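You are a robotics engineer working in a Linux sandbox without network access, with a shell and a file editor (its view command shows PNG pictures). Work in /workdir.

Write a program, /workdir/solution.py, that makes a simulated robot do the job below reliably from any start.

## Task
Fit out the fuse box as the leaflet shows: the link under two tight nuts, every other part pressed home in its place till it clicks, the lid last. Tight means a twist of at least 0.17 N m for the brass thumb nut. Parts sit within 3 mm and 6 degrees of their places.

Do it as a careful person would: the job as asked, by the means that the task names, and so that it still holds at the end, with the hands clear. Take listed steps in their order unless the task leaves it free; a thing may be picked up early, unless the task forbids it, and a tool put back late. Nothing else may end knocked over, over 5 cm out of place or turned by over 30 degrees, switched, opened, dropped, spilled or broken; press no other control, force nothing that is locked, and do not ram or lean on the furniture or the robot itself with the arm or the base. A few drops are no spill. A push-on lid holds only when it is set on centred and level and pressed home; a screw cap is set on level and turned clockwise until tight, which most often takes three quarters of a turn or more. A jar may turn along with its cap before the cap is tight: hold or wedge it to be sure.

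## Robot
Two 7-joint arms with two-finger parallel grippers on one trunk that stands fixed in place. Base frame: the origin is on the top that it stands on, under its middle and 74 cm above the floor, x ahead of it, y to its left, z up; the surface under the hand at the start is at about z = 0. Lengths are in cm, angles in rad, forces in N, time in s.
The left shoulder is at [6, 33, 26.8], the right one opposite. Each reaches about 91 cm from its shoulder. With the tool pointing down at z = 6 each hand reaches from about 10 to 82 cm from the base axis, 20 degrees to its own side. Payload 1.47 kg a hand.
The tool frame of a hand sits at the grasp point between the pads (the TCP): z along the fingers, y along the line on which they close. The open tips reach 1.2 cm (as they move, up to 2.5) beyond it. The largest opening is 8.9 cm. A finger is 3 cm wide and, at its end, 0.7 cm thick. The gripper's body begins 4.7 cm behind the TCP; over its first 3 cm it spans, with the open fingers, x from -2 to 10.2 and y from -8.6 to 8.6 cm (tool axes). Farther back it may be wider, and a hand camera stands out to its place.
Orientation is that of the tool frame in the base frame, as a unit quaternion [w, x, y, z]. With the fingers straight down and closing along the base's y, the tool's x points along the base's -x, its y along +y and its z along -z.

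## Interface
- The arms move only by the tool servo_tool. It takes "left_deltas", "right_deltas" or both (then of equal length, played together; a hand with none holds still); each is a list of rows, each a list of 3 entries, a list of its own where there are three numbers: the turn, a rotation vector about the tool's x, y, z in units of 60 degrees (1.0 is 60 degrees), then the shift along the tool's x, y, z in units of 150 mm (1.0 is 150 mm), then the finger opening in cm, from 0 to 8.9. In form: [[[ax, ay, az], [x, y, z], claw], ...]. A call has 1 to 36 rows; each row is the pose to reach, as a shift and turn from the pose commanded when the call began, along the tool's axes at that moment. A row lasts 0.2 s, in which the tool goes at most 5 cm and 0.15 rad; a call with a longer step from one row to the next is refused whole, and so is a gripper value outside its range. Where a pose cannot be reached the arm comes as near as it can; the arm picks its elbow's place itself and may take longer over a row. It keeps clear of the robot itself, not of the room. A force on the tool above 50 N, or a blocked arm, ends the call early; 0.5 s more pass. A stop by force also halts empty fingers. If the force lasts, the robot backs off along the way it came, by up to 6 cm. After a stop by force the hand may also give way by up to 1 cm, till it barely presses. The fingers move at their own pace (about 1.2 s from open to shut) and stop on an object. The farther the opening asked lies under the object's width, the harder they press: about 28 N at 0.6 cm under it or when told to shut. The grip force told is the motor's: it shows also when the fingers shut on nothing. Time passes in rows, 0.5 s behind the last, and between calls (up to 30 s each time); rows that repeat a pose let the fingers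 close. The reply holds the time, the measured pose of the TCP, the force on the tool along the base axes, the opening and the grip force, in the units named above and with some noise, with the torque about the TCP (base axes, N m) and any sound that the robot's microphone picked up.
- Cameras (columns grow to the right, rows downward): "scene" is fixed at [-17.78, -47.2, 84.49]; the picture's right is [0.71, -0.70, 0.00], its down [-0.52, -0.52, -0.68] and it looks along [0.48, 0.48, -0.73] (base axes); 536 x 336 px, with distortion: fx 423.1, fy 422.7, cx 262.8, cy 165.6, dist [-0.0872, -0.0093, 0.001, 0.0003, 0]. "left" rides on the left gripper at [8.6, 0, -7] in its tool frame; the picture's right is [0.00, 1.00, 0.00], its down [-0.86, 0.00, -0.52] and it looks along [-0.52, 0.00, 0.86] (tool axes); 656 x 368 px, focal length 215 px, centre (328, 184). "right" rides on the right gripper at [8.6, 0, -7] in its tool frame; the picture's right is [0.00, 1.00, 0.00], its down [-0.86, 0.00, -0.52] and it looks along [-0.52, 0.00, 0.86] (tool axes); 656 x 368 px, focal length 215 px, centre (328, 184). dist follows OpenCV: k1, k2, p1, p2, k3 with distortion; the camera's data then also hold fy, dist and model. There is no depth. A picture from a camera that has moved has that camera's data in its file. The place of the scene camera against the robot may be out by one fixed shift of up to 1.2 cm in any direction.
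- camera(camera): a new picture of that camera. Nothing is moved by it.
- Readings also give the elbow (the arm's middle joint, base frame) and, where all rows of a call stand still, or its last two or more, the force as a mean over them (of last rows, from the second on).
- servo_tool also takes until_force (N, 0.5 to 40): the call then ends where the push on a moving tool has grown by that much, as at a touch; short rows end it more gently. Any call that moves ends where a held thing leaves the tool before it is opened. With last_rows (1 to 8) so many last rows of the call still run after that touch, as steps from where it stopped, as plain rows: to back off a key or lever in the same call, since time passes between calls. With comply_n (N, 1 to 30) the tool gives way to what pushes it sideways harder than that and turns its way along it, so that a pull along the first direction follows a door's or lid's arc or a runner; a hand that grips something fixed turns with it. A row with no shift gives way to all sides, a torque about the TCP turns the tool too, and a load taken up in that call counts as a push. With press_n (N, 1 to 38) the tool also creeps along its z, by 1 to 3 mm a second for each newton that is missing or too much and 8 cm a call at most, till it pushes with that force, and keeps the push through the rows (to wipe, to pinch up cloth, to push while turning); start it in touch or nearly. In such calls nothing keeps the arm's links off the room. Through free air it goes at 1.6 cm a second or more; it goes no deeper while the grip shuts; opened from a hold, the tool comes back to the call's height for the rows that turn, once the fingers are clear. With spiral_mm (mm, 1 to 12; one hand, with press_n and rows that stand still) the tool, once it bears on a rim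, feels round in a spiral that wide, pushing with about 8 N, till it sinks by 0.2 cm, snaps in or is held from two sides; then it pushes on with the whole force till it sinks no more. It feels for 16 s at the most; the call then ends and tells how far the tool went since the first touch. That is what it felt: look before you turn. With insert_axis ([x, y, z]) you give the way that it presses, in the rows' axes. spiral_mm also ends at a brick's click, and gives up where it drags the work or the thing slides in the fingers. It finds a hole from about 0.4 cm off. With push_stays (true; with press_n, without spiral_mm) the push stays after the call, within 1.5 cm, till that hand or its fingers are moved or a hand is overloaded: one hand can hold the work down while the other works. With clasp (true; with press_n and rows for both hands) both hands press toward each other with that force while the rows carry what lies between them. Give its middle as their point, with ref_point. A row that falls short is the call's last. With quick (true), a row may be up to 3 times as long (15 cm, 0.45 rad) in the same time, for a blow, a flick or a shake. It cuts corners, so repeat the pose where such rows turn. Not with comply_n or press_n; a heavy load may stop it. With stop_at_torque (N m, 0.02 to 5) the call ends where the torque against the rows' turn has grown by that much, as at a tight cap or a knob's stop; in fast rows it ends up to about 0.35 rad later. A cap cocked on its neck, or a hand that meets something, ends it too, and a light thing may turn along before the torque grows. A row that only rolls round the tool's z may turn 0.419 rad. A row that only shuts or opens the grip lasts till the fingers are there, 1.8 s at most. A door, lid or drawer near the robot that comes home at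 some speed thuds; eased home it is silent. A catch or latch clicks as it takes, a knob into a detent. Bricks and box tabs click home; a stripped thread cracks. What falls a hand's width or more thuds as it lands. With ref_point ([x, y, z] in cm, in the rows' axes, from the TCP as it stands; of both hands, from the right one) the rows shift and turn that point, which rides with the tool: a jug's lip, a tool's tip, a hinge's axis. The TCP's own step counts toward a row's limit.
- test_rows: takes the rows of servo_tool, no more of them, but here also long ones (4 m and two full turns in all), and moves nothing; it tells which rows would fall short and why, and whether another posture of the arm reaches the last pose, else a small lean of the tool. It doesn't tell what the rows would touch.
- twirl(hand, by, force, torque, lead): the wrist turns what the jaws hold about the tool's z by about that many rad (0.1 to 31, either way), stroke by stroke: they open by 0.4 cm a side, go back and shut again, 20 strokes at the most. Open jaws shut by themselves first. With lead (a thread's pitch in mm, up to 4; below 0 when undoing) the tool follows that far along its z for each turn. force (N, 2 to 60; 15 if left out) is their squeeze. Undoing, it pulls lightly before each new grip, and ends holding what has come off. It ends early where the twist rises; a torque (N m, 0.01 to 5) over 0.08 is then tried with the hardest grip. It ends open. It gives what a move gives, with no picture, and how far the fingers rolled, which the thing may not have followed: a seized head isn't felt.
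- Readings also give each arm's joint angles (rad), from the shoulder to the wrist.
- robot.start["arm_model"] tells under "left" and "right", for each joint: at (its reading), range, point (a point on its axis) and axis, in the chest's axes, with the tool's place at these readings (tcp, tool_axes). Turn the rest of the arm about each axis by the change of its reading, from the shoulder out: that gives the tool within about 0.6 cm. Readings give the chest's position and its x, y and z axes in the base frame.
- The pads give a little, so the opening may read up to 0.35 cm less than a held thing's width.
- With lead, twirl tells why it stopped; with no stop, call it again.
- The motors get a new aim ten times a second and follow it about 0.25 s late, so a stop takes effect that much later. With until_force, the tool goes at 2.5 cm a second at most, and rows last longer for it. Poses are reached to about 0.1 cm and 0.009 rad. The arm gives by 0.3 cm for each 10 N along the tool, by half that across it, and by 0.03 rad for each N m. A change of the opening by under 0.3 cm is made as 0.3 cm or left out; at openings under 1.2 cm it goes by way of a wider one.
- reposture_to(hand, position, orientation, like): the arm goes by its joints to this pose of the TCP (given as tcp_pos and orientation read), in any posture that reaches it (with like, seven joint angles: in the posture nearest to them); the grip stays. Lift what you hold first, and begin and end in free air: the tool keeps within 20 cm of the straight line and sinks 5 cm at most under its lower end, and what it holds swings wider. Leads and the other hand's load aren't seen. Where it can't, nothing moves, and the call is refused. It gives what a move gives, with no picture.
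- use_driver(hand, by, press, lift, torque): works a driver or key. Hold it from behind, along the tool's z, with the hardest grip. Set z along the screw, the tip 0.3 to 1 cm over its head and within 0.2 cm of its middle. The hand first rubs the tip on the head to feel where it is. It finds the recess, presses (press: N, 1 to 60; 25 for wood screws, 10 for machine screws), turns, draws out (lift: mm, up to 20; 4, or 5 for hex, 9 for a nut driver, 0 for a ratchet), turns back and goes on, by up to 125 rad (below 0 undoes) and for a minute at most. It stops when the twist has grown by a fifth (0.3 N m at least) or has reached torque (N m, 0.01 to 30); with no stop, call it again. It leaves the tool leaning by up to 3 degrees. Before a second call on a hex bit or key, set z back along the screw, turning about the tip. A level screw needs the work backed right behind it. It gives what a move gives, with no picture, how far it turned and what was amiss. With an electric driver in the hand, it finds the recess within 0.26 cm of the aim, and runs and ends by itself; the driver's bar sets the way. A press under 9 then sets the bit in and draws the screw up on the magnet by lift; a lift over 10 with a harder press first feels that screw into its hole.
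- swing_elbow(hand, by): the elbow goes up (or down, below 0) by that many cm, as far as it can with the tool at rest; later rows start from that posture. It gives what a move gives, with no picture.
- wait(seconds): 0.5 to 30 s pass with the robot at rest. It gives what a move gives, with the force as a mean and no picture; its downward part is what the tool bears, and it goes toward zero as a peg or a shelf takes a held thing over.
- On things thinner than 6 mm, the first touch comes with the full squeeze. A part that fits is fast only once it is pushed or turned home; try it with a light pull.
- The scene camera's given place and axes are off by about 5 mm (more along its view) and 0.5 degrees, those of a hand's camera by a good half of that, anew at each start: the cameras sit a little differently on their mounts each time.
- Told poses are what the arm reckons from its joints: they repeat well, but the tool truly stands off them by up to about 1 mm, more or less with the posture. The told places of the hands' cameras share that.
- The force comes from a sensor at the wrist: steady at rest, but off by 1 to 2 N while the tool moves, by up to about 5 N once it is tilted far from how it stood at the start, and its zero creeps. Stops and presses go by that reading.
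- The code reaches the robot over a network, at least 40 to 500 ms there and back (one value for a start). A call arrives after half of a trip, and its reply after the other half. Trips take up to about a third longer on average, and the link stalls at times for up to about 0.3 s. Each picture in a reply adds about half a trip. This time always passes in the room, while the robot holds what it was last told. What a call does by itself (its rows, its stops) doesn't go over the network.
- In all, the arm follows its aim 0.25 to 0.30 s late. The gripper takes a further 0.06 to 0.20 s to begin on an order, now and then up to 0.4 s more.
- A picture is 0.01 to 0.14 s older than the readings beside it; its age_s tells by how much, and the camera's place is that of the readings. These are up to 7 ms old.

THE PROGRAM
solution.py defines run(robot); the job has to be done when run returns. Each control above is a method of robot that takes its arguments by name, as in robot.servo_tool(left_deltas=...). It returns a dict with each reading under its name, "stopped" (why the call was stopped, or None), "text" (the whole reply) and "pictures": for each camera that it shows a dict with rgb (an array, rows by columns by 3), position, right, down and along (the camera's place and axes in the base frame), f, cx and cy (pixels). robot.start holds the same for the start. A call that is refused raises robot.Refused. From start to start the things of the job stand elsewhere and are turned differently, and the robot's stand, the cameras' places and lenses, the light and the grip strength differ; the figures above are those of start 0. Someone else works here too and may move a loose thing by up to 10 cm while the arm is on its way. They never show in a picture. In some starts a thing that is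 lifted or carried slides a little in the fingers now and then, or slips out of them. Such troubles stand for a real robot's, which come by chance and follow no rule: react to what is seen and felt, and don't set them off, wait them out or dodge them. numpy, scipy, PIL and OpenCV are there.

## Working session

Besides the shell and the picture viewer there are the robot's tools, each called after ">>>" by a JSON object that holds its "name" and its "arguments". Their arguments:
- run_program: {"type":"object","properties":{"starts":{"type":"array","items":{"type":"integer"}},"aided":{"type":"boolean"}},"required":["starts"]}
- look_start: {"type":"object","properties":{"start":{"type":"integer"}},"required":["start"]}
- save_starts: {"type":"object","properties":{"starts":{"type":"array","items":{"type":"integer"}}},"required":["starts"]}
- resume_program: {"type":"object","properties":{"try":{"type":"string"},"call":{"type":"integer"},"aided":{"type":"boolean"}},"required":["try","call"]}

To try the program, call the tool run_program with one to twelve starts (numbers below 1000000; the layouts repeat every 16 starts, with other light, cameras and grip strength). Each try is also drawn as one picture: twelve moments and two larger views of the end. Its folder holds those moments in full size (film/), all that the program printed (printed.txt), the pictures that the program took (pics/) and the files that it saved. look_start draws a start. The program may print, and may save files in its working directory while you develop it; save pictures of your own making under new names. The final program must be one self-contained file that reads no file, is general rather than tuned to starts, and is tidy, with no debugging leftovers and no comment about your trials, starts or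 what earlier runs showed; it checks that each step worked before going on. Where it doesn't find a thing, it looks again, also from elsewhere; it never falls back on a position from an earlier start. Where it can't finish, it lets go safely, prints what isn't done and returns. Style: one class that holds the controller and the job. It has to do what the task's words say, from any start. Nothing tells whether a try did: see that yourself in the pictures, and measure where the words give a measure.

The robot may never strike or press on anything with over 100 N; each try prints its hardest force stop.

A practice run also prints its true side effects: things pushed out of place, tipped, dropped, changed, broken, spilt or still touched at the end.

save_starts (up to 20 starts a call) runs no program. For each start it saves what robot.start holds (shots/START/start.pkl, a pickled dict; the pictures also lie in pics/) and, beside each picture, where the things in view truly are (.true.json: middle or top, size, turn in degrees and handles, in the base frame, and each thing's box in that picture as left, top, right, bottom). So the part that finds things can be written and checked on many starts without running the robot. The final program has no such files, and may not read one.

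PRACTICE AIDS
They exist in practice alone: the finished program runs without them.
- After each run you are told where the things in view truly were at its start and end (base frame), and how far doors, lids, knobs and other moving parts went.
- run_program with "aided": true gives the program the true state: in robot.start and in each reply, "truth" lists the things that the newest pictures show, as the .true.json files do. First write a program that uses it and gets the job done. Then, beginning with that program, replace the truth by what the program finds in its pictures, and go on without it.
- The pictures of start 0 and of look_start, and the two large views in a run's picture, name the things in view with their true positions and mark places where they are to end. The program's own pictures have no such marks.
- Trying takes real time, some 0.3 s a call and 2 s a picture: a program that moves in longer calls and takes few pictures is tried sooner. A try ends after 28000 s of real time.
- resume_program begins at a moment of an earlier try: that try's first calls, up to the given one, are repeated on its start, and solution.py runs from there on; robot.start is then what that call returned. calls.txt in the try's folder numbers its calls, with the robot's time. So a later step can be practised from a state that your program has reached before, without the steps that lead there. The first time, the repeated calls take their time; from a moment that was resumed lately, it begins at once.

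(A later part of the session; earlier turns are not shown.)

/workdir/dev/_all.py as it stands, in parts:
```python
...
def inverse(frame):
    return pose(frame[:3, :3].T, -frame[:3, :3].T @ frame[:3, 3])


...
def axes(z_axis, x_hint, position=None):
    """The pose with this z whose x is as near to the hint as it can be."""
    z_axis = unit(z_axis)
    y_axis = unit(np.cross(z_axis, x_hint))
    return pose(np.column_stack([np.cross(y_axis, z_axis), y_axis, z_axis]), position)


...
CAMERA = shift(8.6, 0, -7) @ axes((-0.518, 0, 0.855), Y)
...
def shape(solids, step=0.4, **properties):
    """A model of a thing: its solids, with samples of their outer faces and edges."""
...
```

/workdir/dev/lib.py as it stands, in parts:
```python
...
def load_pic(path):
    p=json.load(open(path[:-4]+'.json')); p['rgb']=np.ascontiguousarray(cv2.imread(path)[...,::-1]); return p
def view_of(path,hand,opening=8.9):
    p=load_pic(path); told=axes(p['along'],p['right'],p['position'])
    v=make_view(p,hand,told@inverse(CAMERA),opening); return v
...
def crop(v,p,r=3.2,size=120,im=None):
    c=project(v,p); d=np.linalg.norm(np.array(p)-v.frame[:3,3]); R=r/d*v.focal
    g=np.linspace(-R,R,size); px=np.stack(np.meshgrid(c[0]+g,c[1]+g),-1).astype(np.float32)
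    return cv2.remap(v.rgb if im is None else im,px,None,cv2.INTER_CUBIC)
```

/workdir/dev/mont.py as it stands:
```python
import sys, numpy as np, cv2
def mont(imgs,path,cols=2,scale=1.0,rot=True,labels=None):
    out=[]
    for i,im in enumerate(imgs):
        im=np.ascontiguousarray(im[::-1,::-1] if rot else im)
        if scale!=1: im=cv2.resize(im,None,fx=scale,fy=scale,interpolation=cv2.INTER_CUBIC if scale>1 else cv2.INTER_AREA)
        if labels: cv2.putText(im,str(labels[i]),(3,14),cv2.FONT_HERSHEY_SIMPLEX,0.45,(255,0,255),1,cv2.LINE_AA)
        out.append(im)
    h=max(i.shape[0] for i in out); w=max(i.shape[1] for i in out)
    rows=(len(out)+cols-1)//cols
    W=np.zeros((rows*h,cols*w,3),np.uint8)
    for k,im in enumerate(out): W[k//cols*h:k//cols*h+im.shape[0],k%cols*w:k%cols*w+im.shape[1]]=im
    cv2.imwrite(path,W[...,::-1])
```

View /workdir/v/a.png

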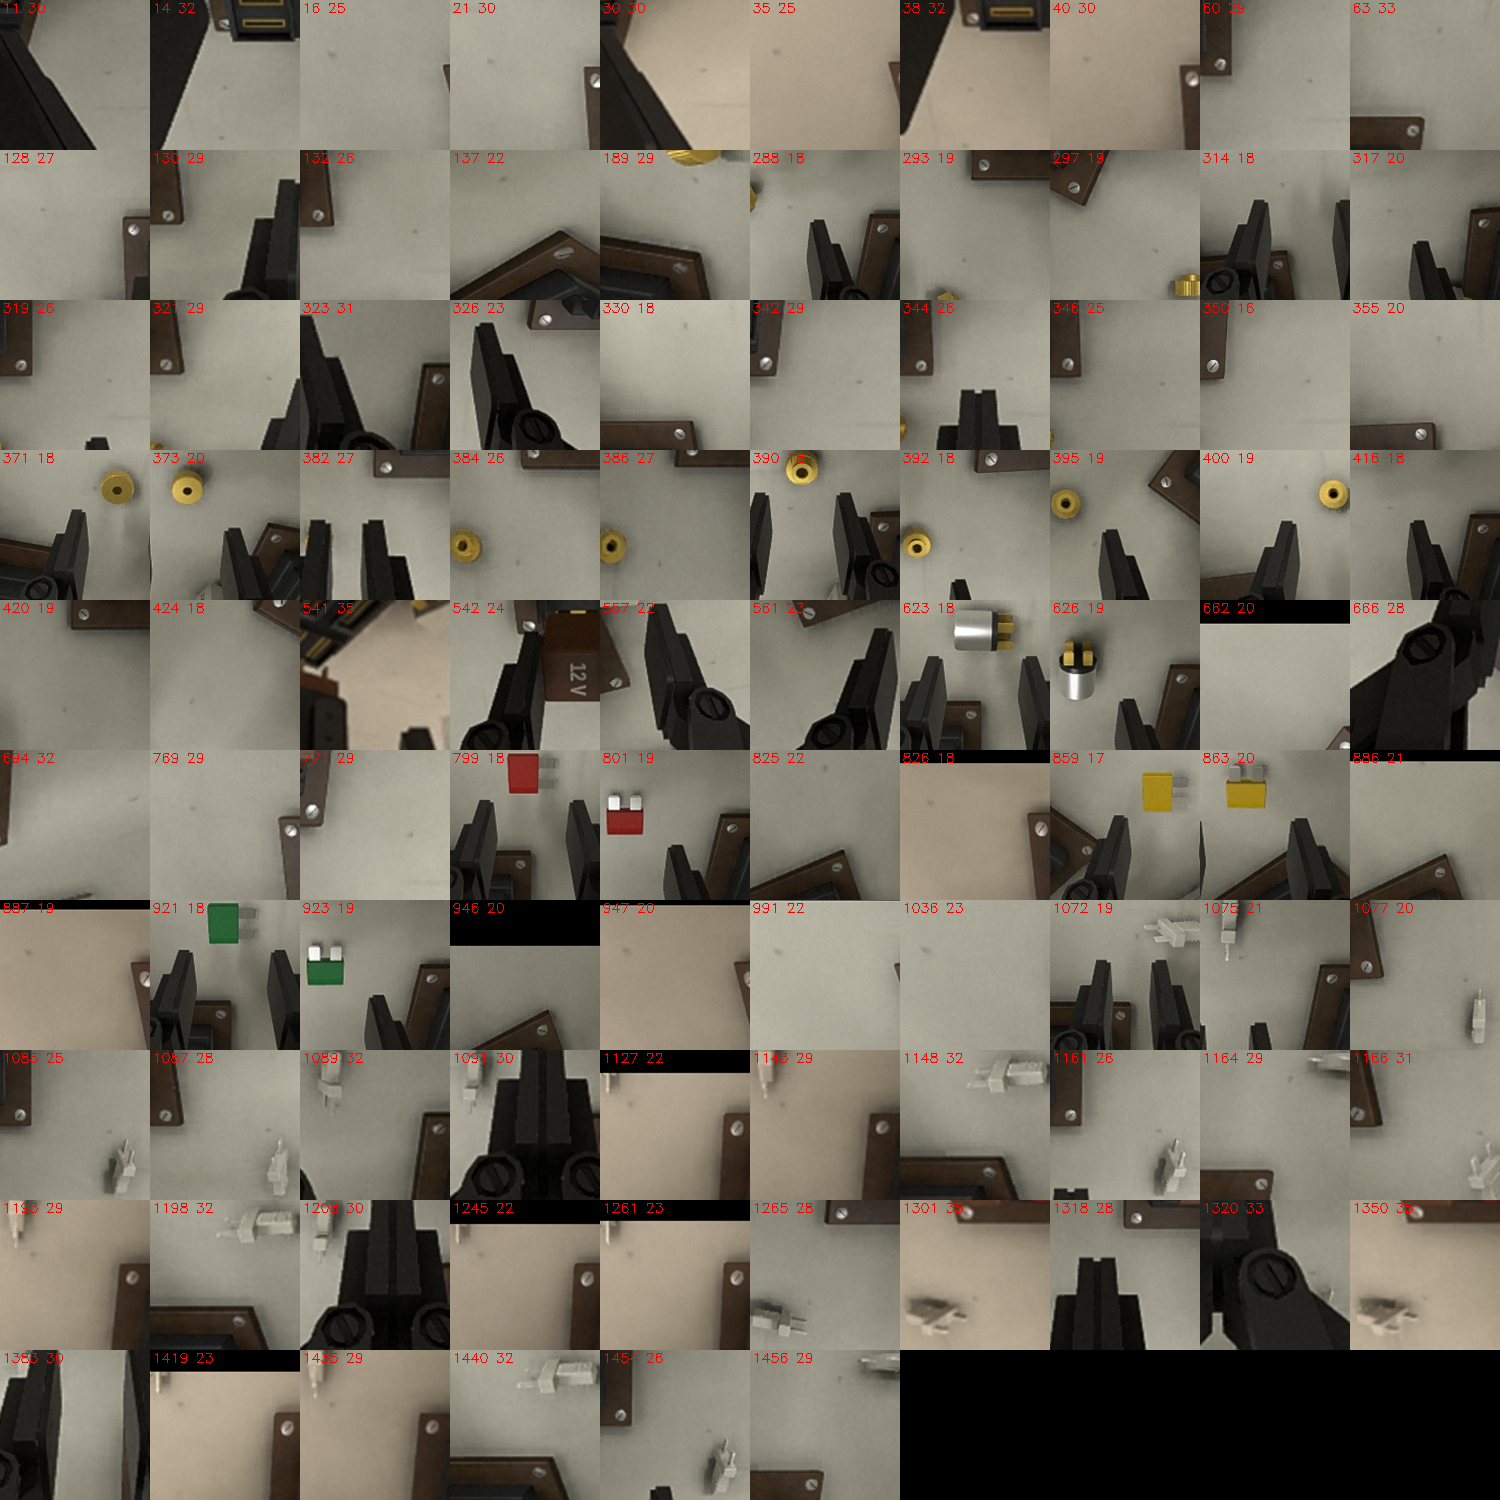

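```bash
cd /workdir && cat > /tmp/a.py <<'E'
from lib import *
import re
ims=[]
for n in (1072,1075,1077,1085,1087,1089,1148,1161,1265,1301):
    f=glob.glob(f'runs/053_start145/pics/{n}_*.png')[0]; hand='left' if 'left' in f else 'right'
    v=view_of(f,hand)
    p=np.array([37.5,28.0,1.0])
    im=crop(v,p,4.5,300); cv2.putText(im,f"{n}",(2,12),0,0.45,(255,0,0),1)
    ims.append(im)
top=np.vstack([np.hstack(ims[i:i+5]) for i in range(0,len(ims),5)])
fs=sorted([f for f in glob.glob('runs/053_start145/pics/*.png') if 1020<int(re.findall(r'(\d+)_\w+.png',f)[0])<1073])
print(fs)
r=[cv2.resize(cv2.imread(f)[...,::-1],(500,280)) for f in fs][-6:]
while len(r)<6: r.append(r[0]*0)
cv2.imwrite('v/a.png',np.vstack([top,np.hstack(r[:3]),np.hstack(r[3:])])[...,::-1])
E
./py /tmp/a.py; cat src/d_grasp.py
```

```text
['runs/053_start145/pics/1021_right.png', 'runs/053_start145/pics/1035_right.png', 'runs/053_start145/pics/1036_left.png', 'runs/053_start145/pics/1050_right.png', 'runs/053_start145/pics/1053_right.png', 'runs/053_start145/pics/1056_right.png', 'runs/053_start145/pics/1072_left.png']
# -------------------------------------------------------------------------------- grasping

PAD = 1.5
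NUT = 2.24
SWING = 32.0
TIGHT = 0.22
MOVING = 6.0
AWKWARD = 18.0


def hold_width(model):
    return np.ptp(model.solids[0].corners @ model.grip)


def top_grip(model, spin=0.0, pitch=0.0):
    """The tool's pose in a part's frame when it holds the part by its top to set it in."""
    along = np.cross(model.grip, Z)
    corner = -np.sign(pitch) * np.array([min(PAD, np.ptp(model.solids[0].corners @ along) / 2), PAD])
    return (turn(Z, spin) @ axes(Z, along) @ shift(corner[0], 0, model.depth) @ turn(Y, pitch)
            @ shift(-corner[1], 0, -tip_reach(hold_width(model))))


def spins(model):
    """The turns about its own axis with which a part may be held, the best first."""
    return sorted(range(0, 360, 15 if model.round else 180), key=lambda spin: abs((spin + 90) % 180 - 90))


def hand_room(tool, openings, solids):
    """The room that a hand leaves to the table and the solids."""
    spheres = carried(tool, np.vstack([hand_spheres(round(opening, 1)) for opening in openings]))
    return min(room_left(spheres, solids), (spheres[:, 2] - spheres[:, 3]).min())


def taking_spins(model, giver, width):
    """The top grips with which a second hand may take a part that the first holds so (in the part's frame)."""
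    if giver[2, 0] < 0.5:
        return []
    solids = moved(hand_solids(width + 1.2), giver)
    result = []
    for spin in spins(model):
        taker = top_grip(model, spin)
        if 0.15 < abs(taker[:3, 1] @ giver[:3, 1]) < 0.98:
            continue
        spheres = carried(taker, hand_spheres(round(hold_width(model) + 1.2, 1)))
        fingertips = spheres[:, 3] == 0
        if (room_left(spheres[fingertips], moved(finger_solids(width), giver)) > 0.1
                and room_left(spheres[~fingertips], solids) > 0.5 and taker[:3, 0] @ giver[:3, 2] > -0.5):
            result.append(spin)
    return result


def askew(kind, up):
    """Degrees between the way up of a part (in its own frame) and the nearest in which it's easy to take."""
    model = SHAPES[kind]
    if kind in STANDING:
        cosine = -up[2]
    elif model.round:
        cosine = np.hypot(up[0], up[1])
    else:
        cosine = max(abs(up @ turn(Z, roll)[:3, 1]) for roll in model.rolls)
    return np.degrees(np.arccos(np.clip(cosine, -1, 1)))


def laying_pitches(kind, grip):
    """The pitches with which a hand may lay down a part that it holds so, each after a cost; the best first."""
    pitches = range(-30, 61, 6)
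    ups = [(upright((0, 0, 0), 0, pitch) @ inverse(grip))[2, :3] for pitch in pitches]
    return sorted((askew(kind, up) / 10 + abs(pitch) / 100, pitch) for up, pitch in zip(ups, pitches))


def closing_axes(thing):
    """Lines (in the part's frame) along which the jaws may close on it, each with a cost."""
    up = thing.pose[2, :3]
    if thing.kind == "link":
        lines = [(X, 1.0), (Y, 0.0 if up[2] < -0.5 else 9.0), (Z, 9.0)]
    elif not thing.shape.round:
        lines = [(X, 0.0), (Y, 0.0), (Z, 2.0)]
    elif abs(up[2]) < 0.7:
        lines = [(unit(np.cross(up, Z)), 0.0), (Z, 2.0)]
    else:
        lines = [(turn(Z, angle)[:3, 0], 0.0) for angle in range(0, 180, 15)]
    return [(jaw, cost) for jaw, cost in lines if abs(jaw @ up) < 0.6]


def side_grips(thing):
    """Tool poses in the part's frame that pinch its body, each with the width held and a cost."""
    model, up = thing.shape, thing.pose[2, :3]
    for jaw, cost in closing_axes(thing):
        body, second = (solid.corners for solid in model.solids[:2])
        body = second if np.ptp(second @ jaw) > np.ptp(body @ jaw) + 0.3 else body
        low, high = body.min(0), body.max(0)
        size = np.array([0.8, 0.8, high[2] - low[2]]) if model.round else np.maximum(high - low, 0.7)
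        cloud = (low + high) / 2 + size * np.array(list(itertools.product(np.linspace(-0.45, 0.45, 8), repeat=3)))
        ends = (body if abs(jaw @ model.grip) > 0.9 and thing.kind == "link" else model.corners) @ jaw
        width, area = np.ptp(ends), size.prod() / np.abs(jaw @ np.diag(size)).max()
        centre = (low + high) / 2
        centre = centre + jaw * ((ends.max() + ends.min()) / 2 - centre @ jaw)
        down = unit(jaw * (jaw @ up) - up)
        pitches, far = ((0, 12, -12, 24, -24), 0.5) if jaw is Z else ((0, 12, -12, 24, -24, 30, -30, 36, -36), 2.0)
        for sign, pitch, offset in itertools.product((1, -1), pitches, np.arange(-far, far + 0.1, 0.25)):
            base = axes(down, np.cross(sign * jaw, down), centre) @ turn(Y, pitch) @ shift(offset, 0, 0)
            local = place(inverse(base), cloud)
            depths = local[np.abs(local[:, 0]) < PAD, 2]
            if len(depths):
                yield base, depths, area / len(cloud), width, cost + abs(pitch) / 20


def grasps(thing, solids):
    """All the ways to take a thing, cheapest first."""
    model, result = thing.shape, []
    span = np.linalg.norm(model.size) / 2
    close = [solid for solid in solids if clearance(thing.middle[None], [solid])[0] < span + 9]

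    def consider(grip, width, cost, use, slacks):
        tool = thing.pose @ grip
        for slack in slacks:
            if width + slack <= WIDE and hand_room(tool, (width, width + slack), close) > 0.09:
                spare = hand_room(tool @ shift(z=-0.4), (width, width + slack), close)
                cost += 6 * max(0.0, 0.45 - spare) + 1.5 * max(0.0, 1.2 - slack)
                result.append(SimpleNamespace(tool=tool, grip=grip, width=width, opening=width + slack,
                                              use=use, cost=cost))
                return True
        return False

    if thing.pose[2, 2] < -0.8:
        pitches = (0, 12, -12, 24, -24) if thing.kind in ("link", "lid") else (0,)
        for spin, pitch in itertools.product(spins(model), pitches):
            cost = abs(pitch) / 10 + (thing.kind == "flasher") * abs(np.sin(np.radians(spin)))
            consider(top_grip(model, spin, pitch), hold_width(model), cost, "set",
                     (2.4 if thing.kind == "lid" else 1.2, 0.6))
    if thing.kind != "lid":
        for base, depths, piece, width, cost in side_grips(thing):
            tips = place(thing.pose @ base, [(x, y * (width / 2 + 1.3), 0) for x in (-PAD, PAD) for y in (-1, 1)])
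            depth = min(depths.max() + 0.5, (tips[:, 2].min() - 0.12) / -(thing.pose @ base)[2, 2])
            for _ in range(6):
                area, grip = piece * (depths < depth).sum(), base @ shift(z=depth - tip_reach(width))
                if area < 0.42 or abs(base[2, 1]) > 0.9 and depth < 0.2:
                    break
                room = hand_room(thing.pose @ grip, (width,), close)
                if room > 0.09:
                    use = "pass" if thing.kind not in STANDING and taking_spins(model, grip, width) else "move"
                    share = (depths < depth).sum() / 512
                    onward = MOVING + laying_pitches(thing.kind, grip)[0][0] if use == "move" else 0.0
                    consider(grip, width, cost + 2 * (1 - share) + 6 * max(0.0, 0.8 - area) + onward, use, (1.2, 0.6))
                    break
                depth -= max(0.06, 0.12 - room)
    return sorted(result, key=lambda grasp: grasp.cost)


def nearest_hand(spot):
    """The hand on a spot's side, unless the spot is too near to that arm's base."""
    hand = "left" if spot[1] > 0 else "right"
    return hand if np.hypot(spot[0] - 6, abs(spot[1]) - 33) > 17 else OTHER[hand]
```

View /workdir/v/a.png

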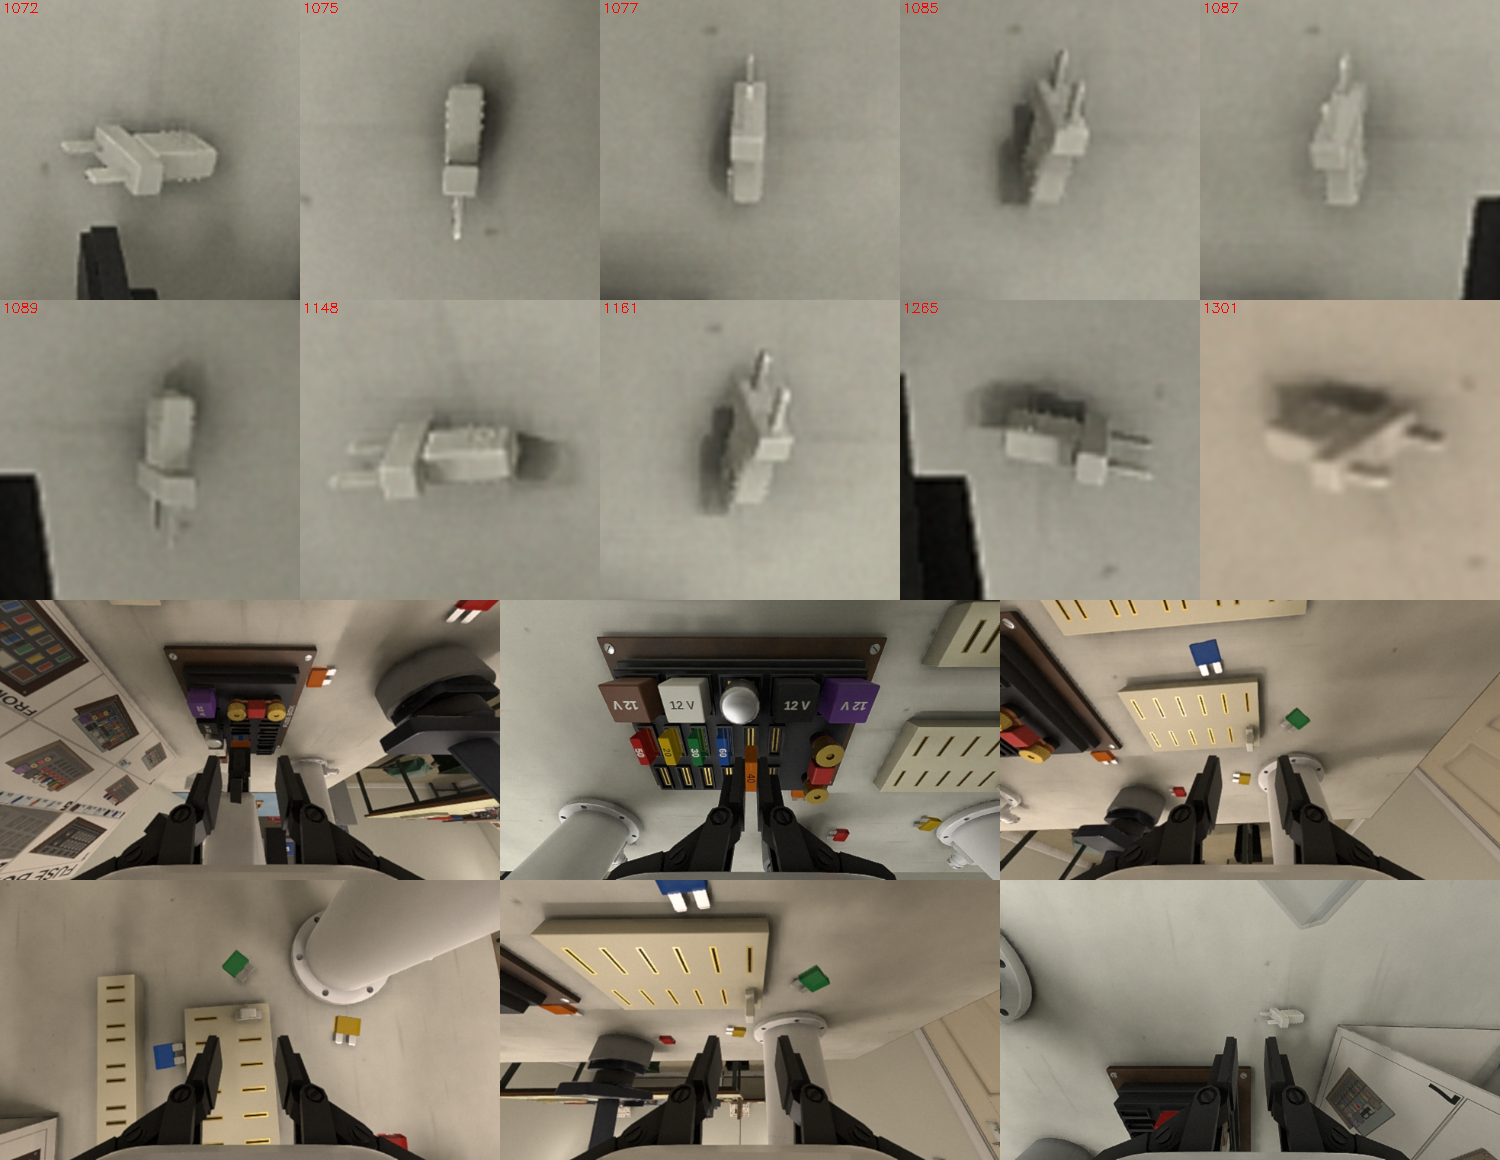

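```bash
cd /workdir && cat dev/x_exp.py dev/resume.txt dev/x_dev.py dev/x_run.py dev/mock.py mk mkfinal; grep -n -i -v -E "^[0-9]+ [0-9.]+ s (servo_tool|reposture_to|camera|twirl)$" runs/053_start141/calls.txt | cut -c1-220 | head -70
```

```text
def run(robot):
    import glob,pickle
    for f,n in eval(open('/workdir/dev/resume.txt').read()).items():
        d,c=f.split(':'); calls=[]
        with open(f'/workdir/runs/{d}/calls.pkl','rb') as fh:
            while not calls or calls[-1][0]<int(c): calls.append(pickle.load(fh))
        if np.linalg.norm(np.array(calls[-1][3]['left_joint angles']+calls[-1][3]['right_joint angles'])-np.r_[robot.start['left_joint angles'],robot.start['right_joint angles']])<0.2: break
    j=dev_job(robot,f'/workdir/runs/{d}/state_{int(c):04d}.pkl')
    import shutil; shutil.copy(f'/workdir/runs/{d}/state_{int(c):04d}.pkl','.')
    for step in j.todo[:n]: j.fit(step)
    print([s.kind for s in j.todo])
{'038_start89:993':1,'038_start84:836':1}
    def note(self, *items):
        import numpy as np
        np.set_printoptions(precision=2,suppress=True,linewidth=200)
        f=lambda x: f'{x:.2f}' if isinstance(x,float) else str(np.array(x)) if isinstance(x,tuple) and x and isinstance(x[0],float) else str(x)
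        print(f'[{self.robot.count} t{self.readings.get("time",0):.0f}]',*map(f,items),file=self.log,flush=True)

    def dump(self, name, *items):
        import pickle
        def slim(x):
            if isinstance(x,list): return [slim(y) for y in x]
            if isinstance(x,Thing): return (x.kind,x.pose)
            if hasattr(x,'rgb'): return {k:v for k,v in vars(x).items() if k not in('tone','open','maps')}|{'white':self.white[x.hand]}
            return x
        pickle.dump(slim(list(items)),open(f'{name}_{self.robot.count:04d}.pkl','wb'))

    def save(self):
        import pickle
        d={k:v for k,v in vars(self).items() if k not in('robot','log','readings','picture','threaded')}
        for k in('loose','seated','mistakes'): d[k]=[(t.kind,t.pose,t.merit) for t in d[k]]
        d['held']={h:t and (t.kind,t.pose,t.width,t.use) for h,t in d['held'].items()}
        d['racks']=[(r.shape,r.pose) for r in d['racks']]
        allsteps=[s for g in LEAFLET_STEPS for s in g]; d['todo']=[i for i,s in enumerate(allsteps) if any(s is t for t in d['todo'])]
        pickle.dump(d,open(f'state_{self.robot.count:04d}.pkl','wb'))

    def load(self,path):
        import pickle
        d=pickle.load(open(path,'rb')); allsteps=[s for g in LEAFLET_STEPS for s in g]
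        for k in('loose','seated','mistakes'): d[k]=[Thing(*t) for t in d[k]]
        d['held']={h:t and Held(*t) for h,t in d['held'].items()}; d['todo']=[allsteps[i] for i in d['todo']]
        if d['racks'] and not isinstance(d['racks'][0],tuple): d['fixtures']=d['fixtures'][:10]+d['fixtures'][12:]; d['markings']=d['markings'][:len(BOX_MARKINGS)]; d['racks']=[(r.shape,r.pose) for r in d['racks']]
        d['racks']=[Rack(*r) for r in d['racks']]
        d.pop('last_station',0); vars(self).update(d)


class Counting:
    def __init__(s,robot,count=0):
        s.r=robot; s.Refused=robot.Refused; s.start=robot.start; s.count=count; s.truth=[]; s.cf=open('calls.pkl','wb')
    def near(s,T,tool=None,p=None):
        t=min(s.truth,key=lambda t:np.linalg.norm(np.array(t['centre'])-T[:3,3]),default=None)
        if tool is not None: return t and ('err',((p-t['centre'])@tool[:3,:3]).round(2).tolist(),t['tilt'])
        return t and (t['name'],t['centre'],t['yaw'],t['tilt'])
    def __getattr__(s,n):
        def f(**k):
            try: r=getattr(s.r,n)(**k)
            except s.Refused as e:
                s.job.note('REFUSED',n,str(e)[:200],k.get('hand'),k.get('position')); raise
            s.count+=1
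            import pickle; pickle.dump((s.count,n,k,{a:b for a,b in r.items() if a not in('pictures','truth')},dict(s.job.aim),dict(s.job.bias)),s.cf); s.cf.flush()
            if 'truth' in r and n=='camera': s.truth=r['truth']
            if r.get('stopped') and not('as was asked' in r['stopped'] or 'amount asked' in r['stopped']): s.job.note('STOPPED',n,r['stopped'])
            return r
        return f


def dev_job(robot,state=None):
    import pickle
    R=Counting(robot,int(state[-8:-4]) if state else 0)
    if state: R.start={**pickle.load(open('/workdir/shots/0/start.pkl','rb')),**robot.start}
    j=FuseBoxJob(R); j.log=open('log.txt','w'); R.job=j
    plain=j.picture; vf=open('views.pkl','wb')
    def picture(hand):
        v=plain(hand); v.n=R.count
        pickle.dump({k:x for k,x in vars(v).items() if k not in('tone','open','maps','rgb')}|{'white':j.white[hand],'truth':R.truth},vf); vf.flush()
        return v
    j.picture=picture
    if state: j.load(state)
    return j


def run(robot):
    dev_job(robot).run()
from lib import *
class Mock:
    """kinematics only"""
    class Refused(Exception): pass
    def __init__(s,n):
        s.start=pickle.load(open(f'/workdir/shots/{n}/start.pkl','rb')); s.r=dict(s.start); s.r['stopped']=None
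        s.ch={h:arm_chain(s.start['arm_model'][h],np.array(s.start['chest position'])) for h in HANDS}; s.log=[]
    def T(s,h):
        w,x,y,z=s.r[h+'_orientation']; return pose(Rotation.from_quat([x,y,z,w]).as_matrix(),s.r[h+'_tcp_pos'])
    def set(s,h,T,q):
        x,y,z,w=Rotation.from_matrix(T[:3,:3]).as_quat(); s.r=dict(s.r); s.r.update({h+'_orientation':[w,x,y,z],h+'_tcp_pos':T[:3,3].tolist(),h+'_joint angles':list(q)})
    def reposture_to(s,hand,position,orientation,like):
        w,x,y,z=orientation; s.set(hand,pose(Rotation.from_quat([x,y,z,w]).as_matrix(),position),like); s.log.append('swing'); return s.r
    def servo_tool(s,**k):
        for h in HANDS:
            if h+'_deltas' in k:
                T0=s.T(h); q=np.array(s.r[h+'_joint angles']); c=s.ch[h]
                for a,b,cl in k[h+'_deltas']:
                    T=T0@nudge([*np.array(b)*15,*np.array(a)*np.radians(60)]); q,e=converge(c,T,q,0.08)
                if e>5e-3: print('MOCK short',h,e)
                s.set(h,T,q); s.r[h+'_gripper_width']=cl
        s.log.append('glide'); return s.r
def truth(n):
    T={}
    for f in glob.glob(f'/workdir/shots/{n}/pics/*.true.json'):
        d=json.load(open(f)); d=d if isinstance(d,list) else d.get('things',d)
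        for t in d: T[(t['name'],tuple(t['centre']))]=t
    return list(T.values())
Mock.swing_elbow=lambda s,hand,by: s.r
#!/usr/bin/env bash
cd /workdir; cat src/*.py "$@" > solution.py; python3 -m py_compile solution.py && wc -l solution.py
#!/usr/bin/env bash
# final build: src without the dev notes, plus run()
cd /workdir; cat src/*.py | grep -v '^ *self\.\(note\|dump\|save\)(' > solution.py
printf '\n\ndef run(robot):\n    FuseBoxJob(robot).run()\n' >> solution.py
python3 -m py_compile solution.py && wc -l solution.py
3:3 3.6 s swing_elbow
570:570 1520.0 s swing_elbow
```

View /workdir/runs/053_start141/film.png

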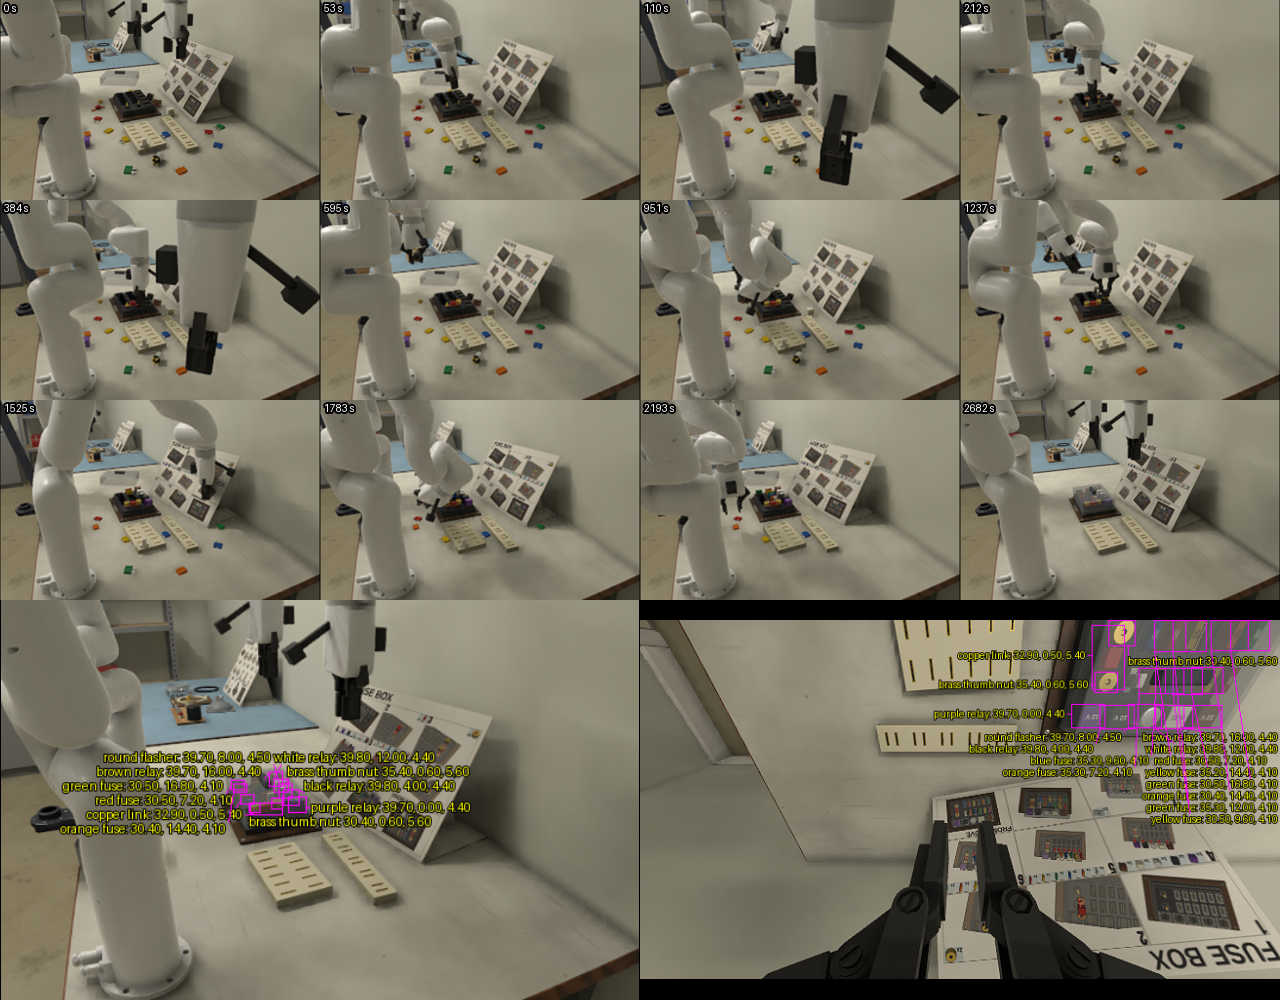

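```bash
cd /workdir && sed -n 545,610p runs/053_start141/calls.txt | tr '\n' ';'; cat > /tmp/a.py <<'E'
from lib import *
import re
num=lambda f:int(re.findall(r'(\d+)_\w+.png',f)[0])
fs=sorted([f for f in glob.glob('runs/053_start141/pics/*.png') if 540<num(f)<640],key=num)
r=[]
for f in fs:
    p=load_pic(f); T=axes(p['along'],p['right'],p['position'])@inverse(CAMERA)
    print(num(f),f[-9:],T[:3,3].round(1),T[:3,2].round(2),T[:3,0].round(2), p.get('time'))
    im=cv2.resize(p['rgb'],(400,224)); cv2.putText(im,f"{num(f)}",(2,12),0,0.45,(255,0,0),1); r.append(im)
r=r[:16]
while len(r)%4: r.append(r[0]*0)
f=cv2.imread(glob.glob('runs/053_start141/film/08*')[0])[...,::-1]; print(f.shape)
f=cv2.resize(f,(1600,int(1600*f.shape[0]/f.shape[1])))[:700]
cv2.imwrite('v/a.png',np.vstack([f]+[np.hstack(r[i:i+4]) for i in range(0,len(r),4)])[...,::-1])
E
./py /tmp/a.py
```

```text
545 1470.0 s camera;546 1472.2 s servo_tool;547 1474.3 s servo_tool;548 1476.2 s servo_tool;549 1477.9 s servo_tool;550 1479.7 s servo_tool;551 1481.9 s reposture_to;552 1484.1 s reposture_to;553 1487.1 s reposture_to;554 1488.7 s servo_tool;555 1491.3 s reposture_to;556 1493.9 s reposture_to;557 1495.9 s servo_tool;558 1496.3 s camera;559 1496.8 s camera;560 1498.8 s servo_tool;561 1501.1 s servo_tool;562 1503.3 s servo_tool;563 1505.8 s servo_tool;564 1508.1 s servo_tool;565 1509.6 s servo_tool;566 1511.2 s servo_tool;567 1514.2 s servo_tool;568 1517.4 s reposture_to;569 1518.8 s servo_tool;570 1520.0 s swing_elbow;571 1525.0 s reposture_to;572 1527.7 s servo_tool;573 1529.3 s reposture_to;574 1532.3 s servo_tool;575 1535.6 s reposture_to;576 1536.0 s camera;577 1538.0 s reposture_to;578 1538.3 s camera;579 1540.8 s servo_tool;580 1543.3 s servo_tool;581 1545.6 s servo_tool;582 1547.3 s servo_tool;583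 1549.3 s servo_tool;584 1550.7 s servo_tool;585 1554.5 s reposture_to;586 1556.1 s servo_tool;587 1557.6 s servo_tool;588 1559.5 s servo_tool;589 1561.3 s servo_tool;590 1563.2 s servo_tool;591 1566.6 s servo_tool;592 1569.2 s reposture_to;593 1572.5 s reposture_to;594 1574.2 s servo_tool;595 1576.9 s reposture_to;596 1579.5 s reposture_to;597 1580.8 s servo_tool;598 1581.2 s camera;599 1584.4 s reposture_to;600 1584.8 s camera;601 1587.1 s servo_tool;602 1589.6 s servo_tool;603 1592.0 s servo_tool;604 1593.9 s servo_tool;605 1595.8 s servo_tool;606 1600.6 s reposture_to;607 1602.1 s servo_tool;608 1604.9 s servo_tool;609 1606.9 s reposture_to;610 1609.0 s reposture_to;541 right.png [ 53.8 -24.5   7. ] [ 0.1  -0.05 -0.99] [ 0.89 -0.44  0.11] None
543 right.png [ 54.3 -25.8   9.5] [-0.  0. -1.] [-0.44 -0.9   0.  ] None
555 _left.png [24.8  7.6 16.4] [-0.35 -0.71 -0.61] [ 0.87 -0.   -0.5 ] None
556 right.png [20.8 -3.5  9.6] [-0.35  0.7  -0.61] [-0.35 -0.71 -0.61] None
570 right.png [29.8 10.9 12.6] [ 0.34  0.49 -0.8 ] [-0.47 -0.65 -0.6 ] None
571 _left.png [35.4 17.  10.4] [ 0. -0. -1.] [ 1. -0.  0.] None
584 right.png [20.8 -8.8  7. ] [-0.09 -0.06 -0.99] [-0.84 -0.54  0.11] None
588 right.png [19.5 -8.5  9.6] [-0.  0. -1.] [-0.54  0.84  0.01] None
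598 _left.png [24.8  7.6 16.4] [-0.35 -0.71 -0.61] [ 0.87 -0.   -0.5 ] None
599 right.png [20.8 -3.4  9.7] [-0.35  0.71 -0.61] [-0.35 -0.71 -0.61] None
612 right.png [29.8  8.4 12.6] [ 0.34  0.49 -0.8 ] [-0.46 -0.66 -0.6 ] None
613 _left.png [35.5 14.5 10.4] [-0. -0. -1.] [ 1. -0. -0.] None
631 right.png [ 26.7 -31.1  12.3] [-0.13 -0.08 -0.99] [ 0.86  0.49 -0.15] None
633 right.png [ 24.7 -34.9   9.3] [-0.37  0.18 -0.91] [ 0.83 -0.39 -0.41] None
(400, 640, 3)
```

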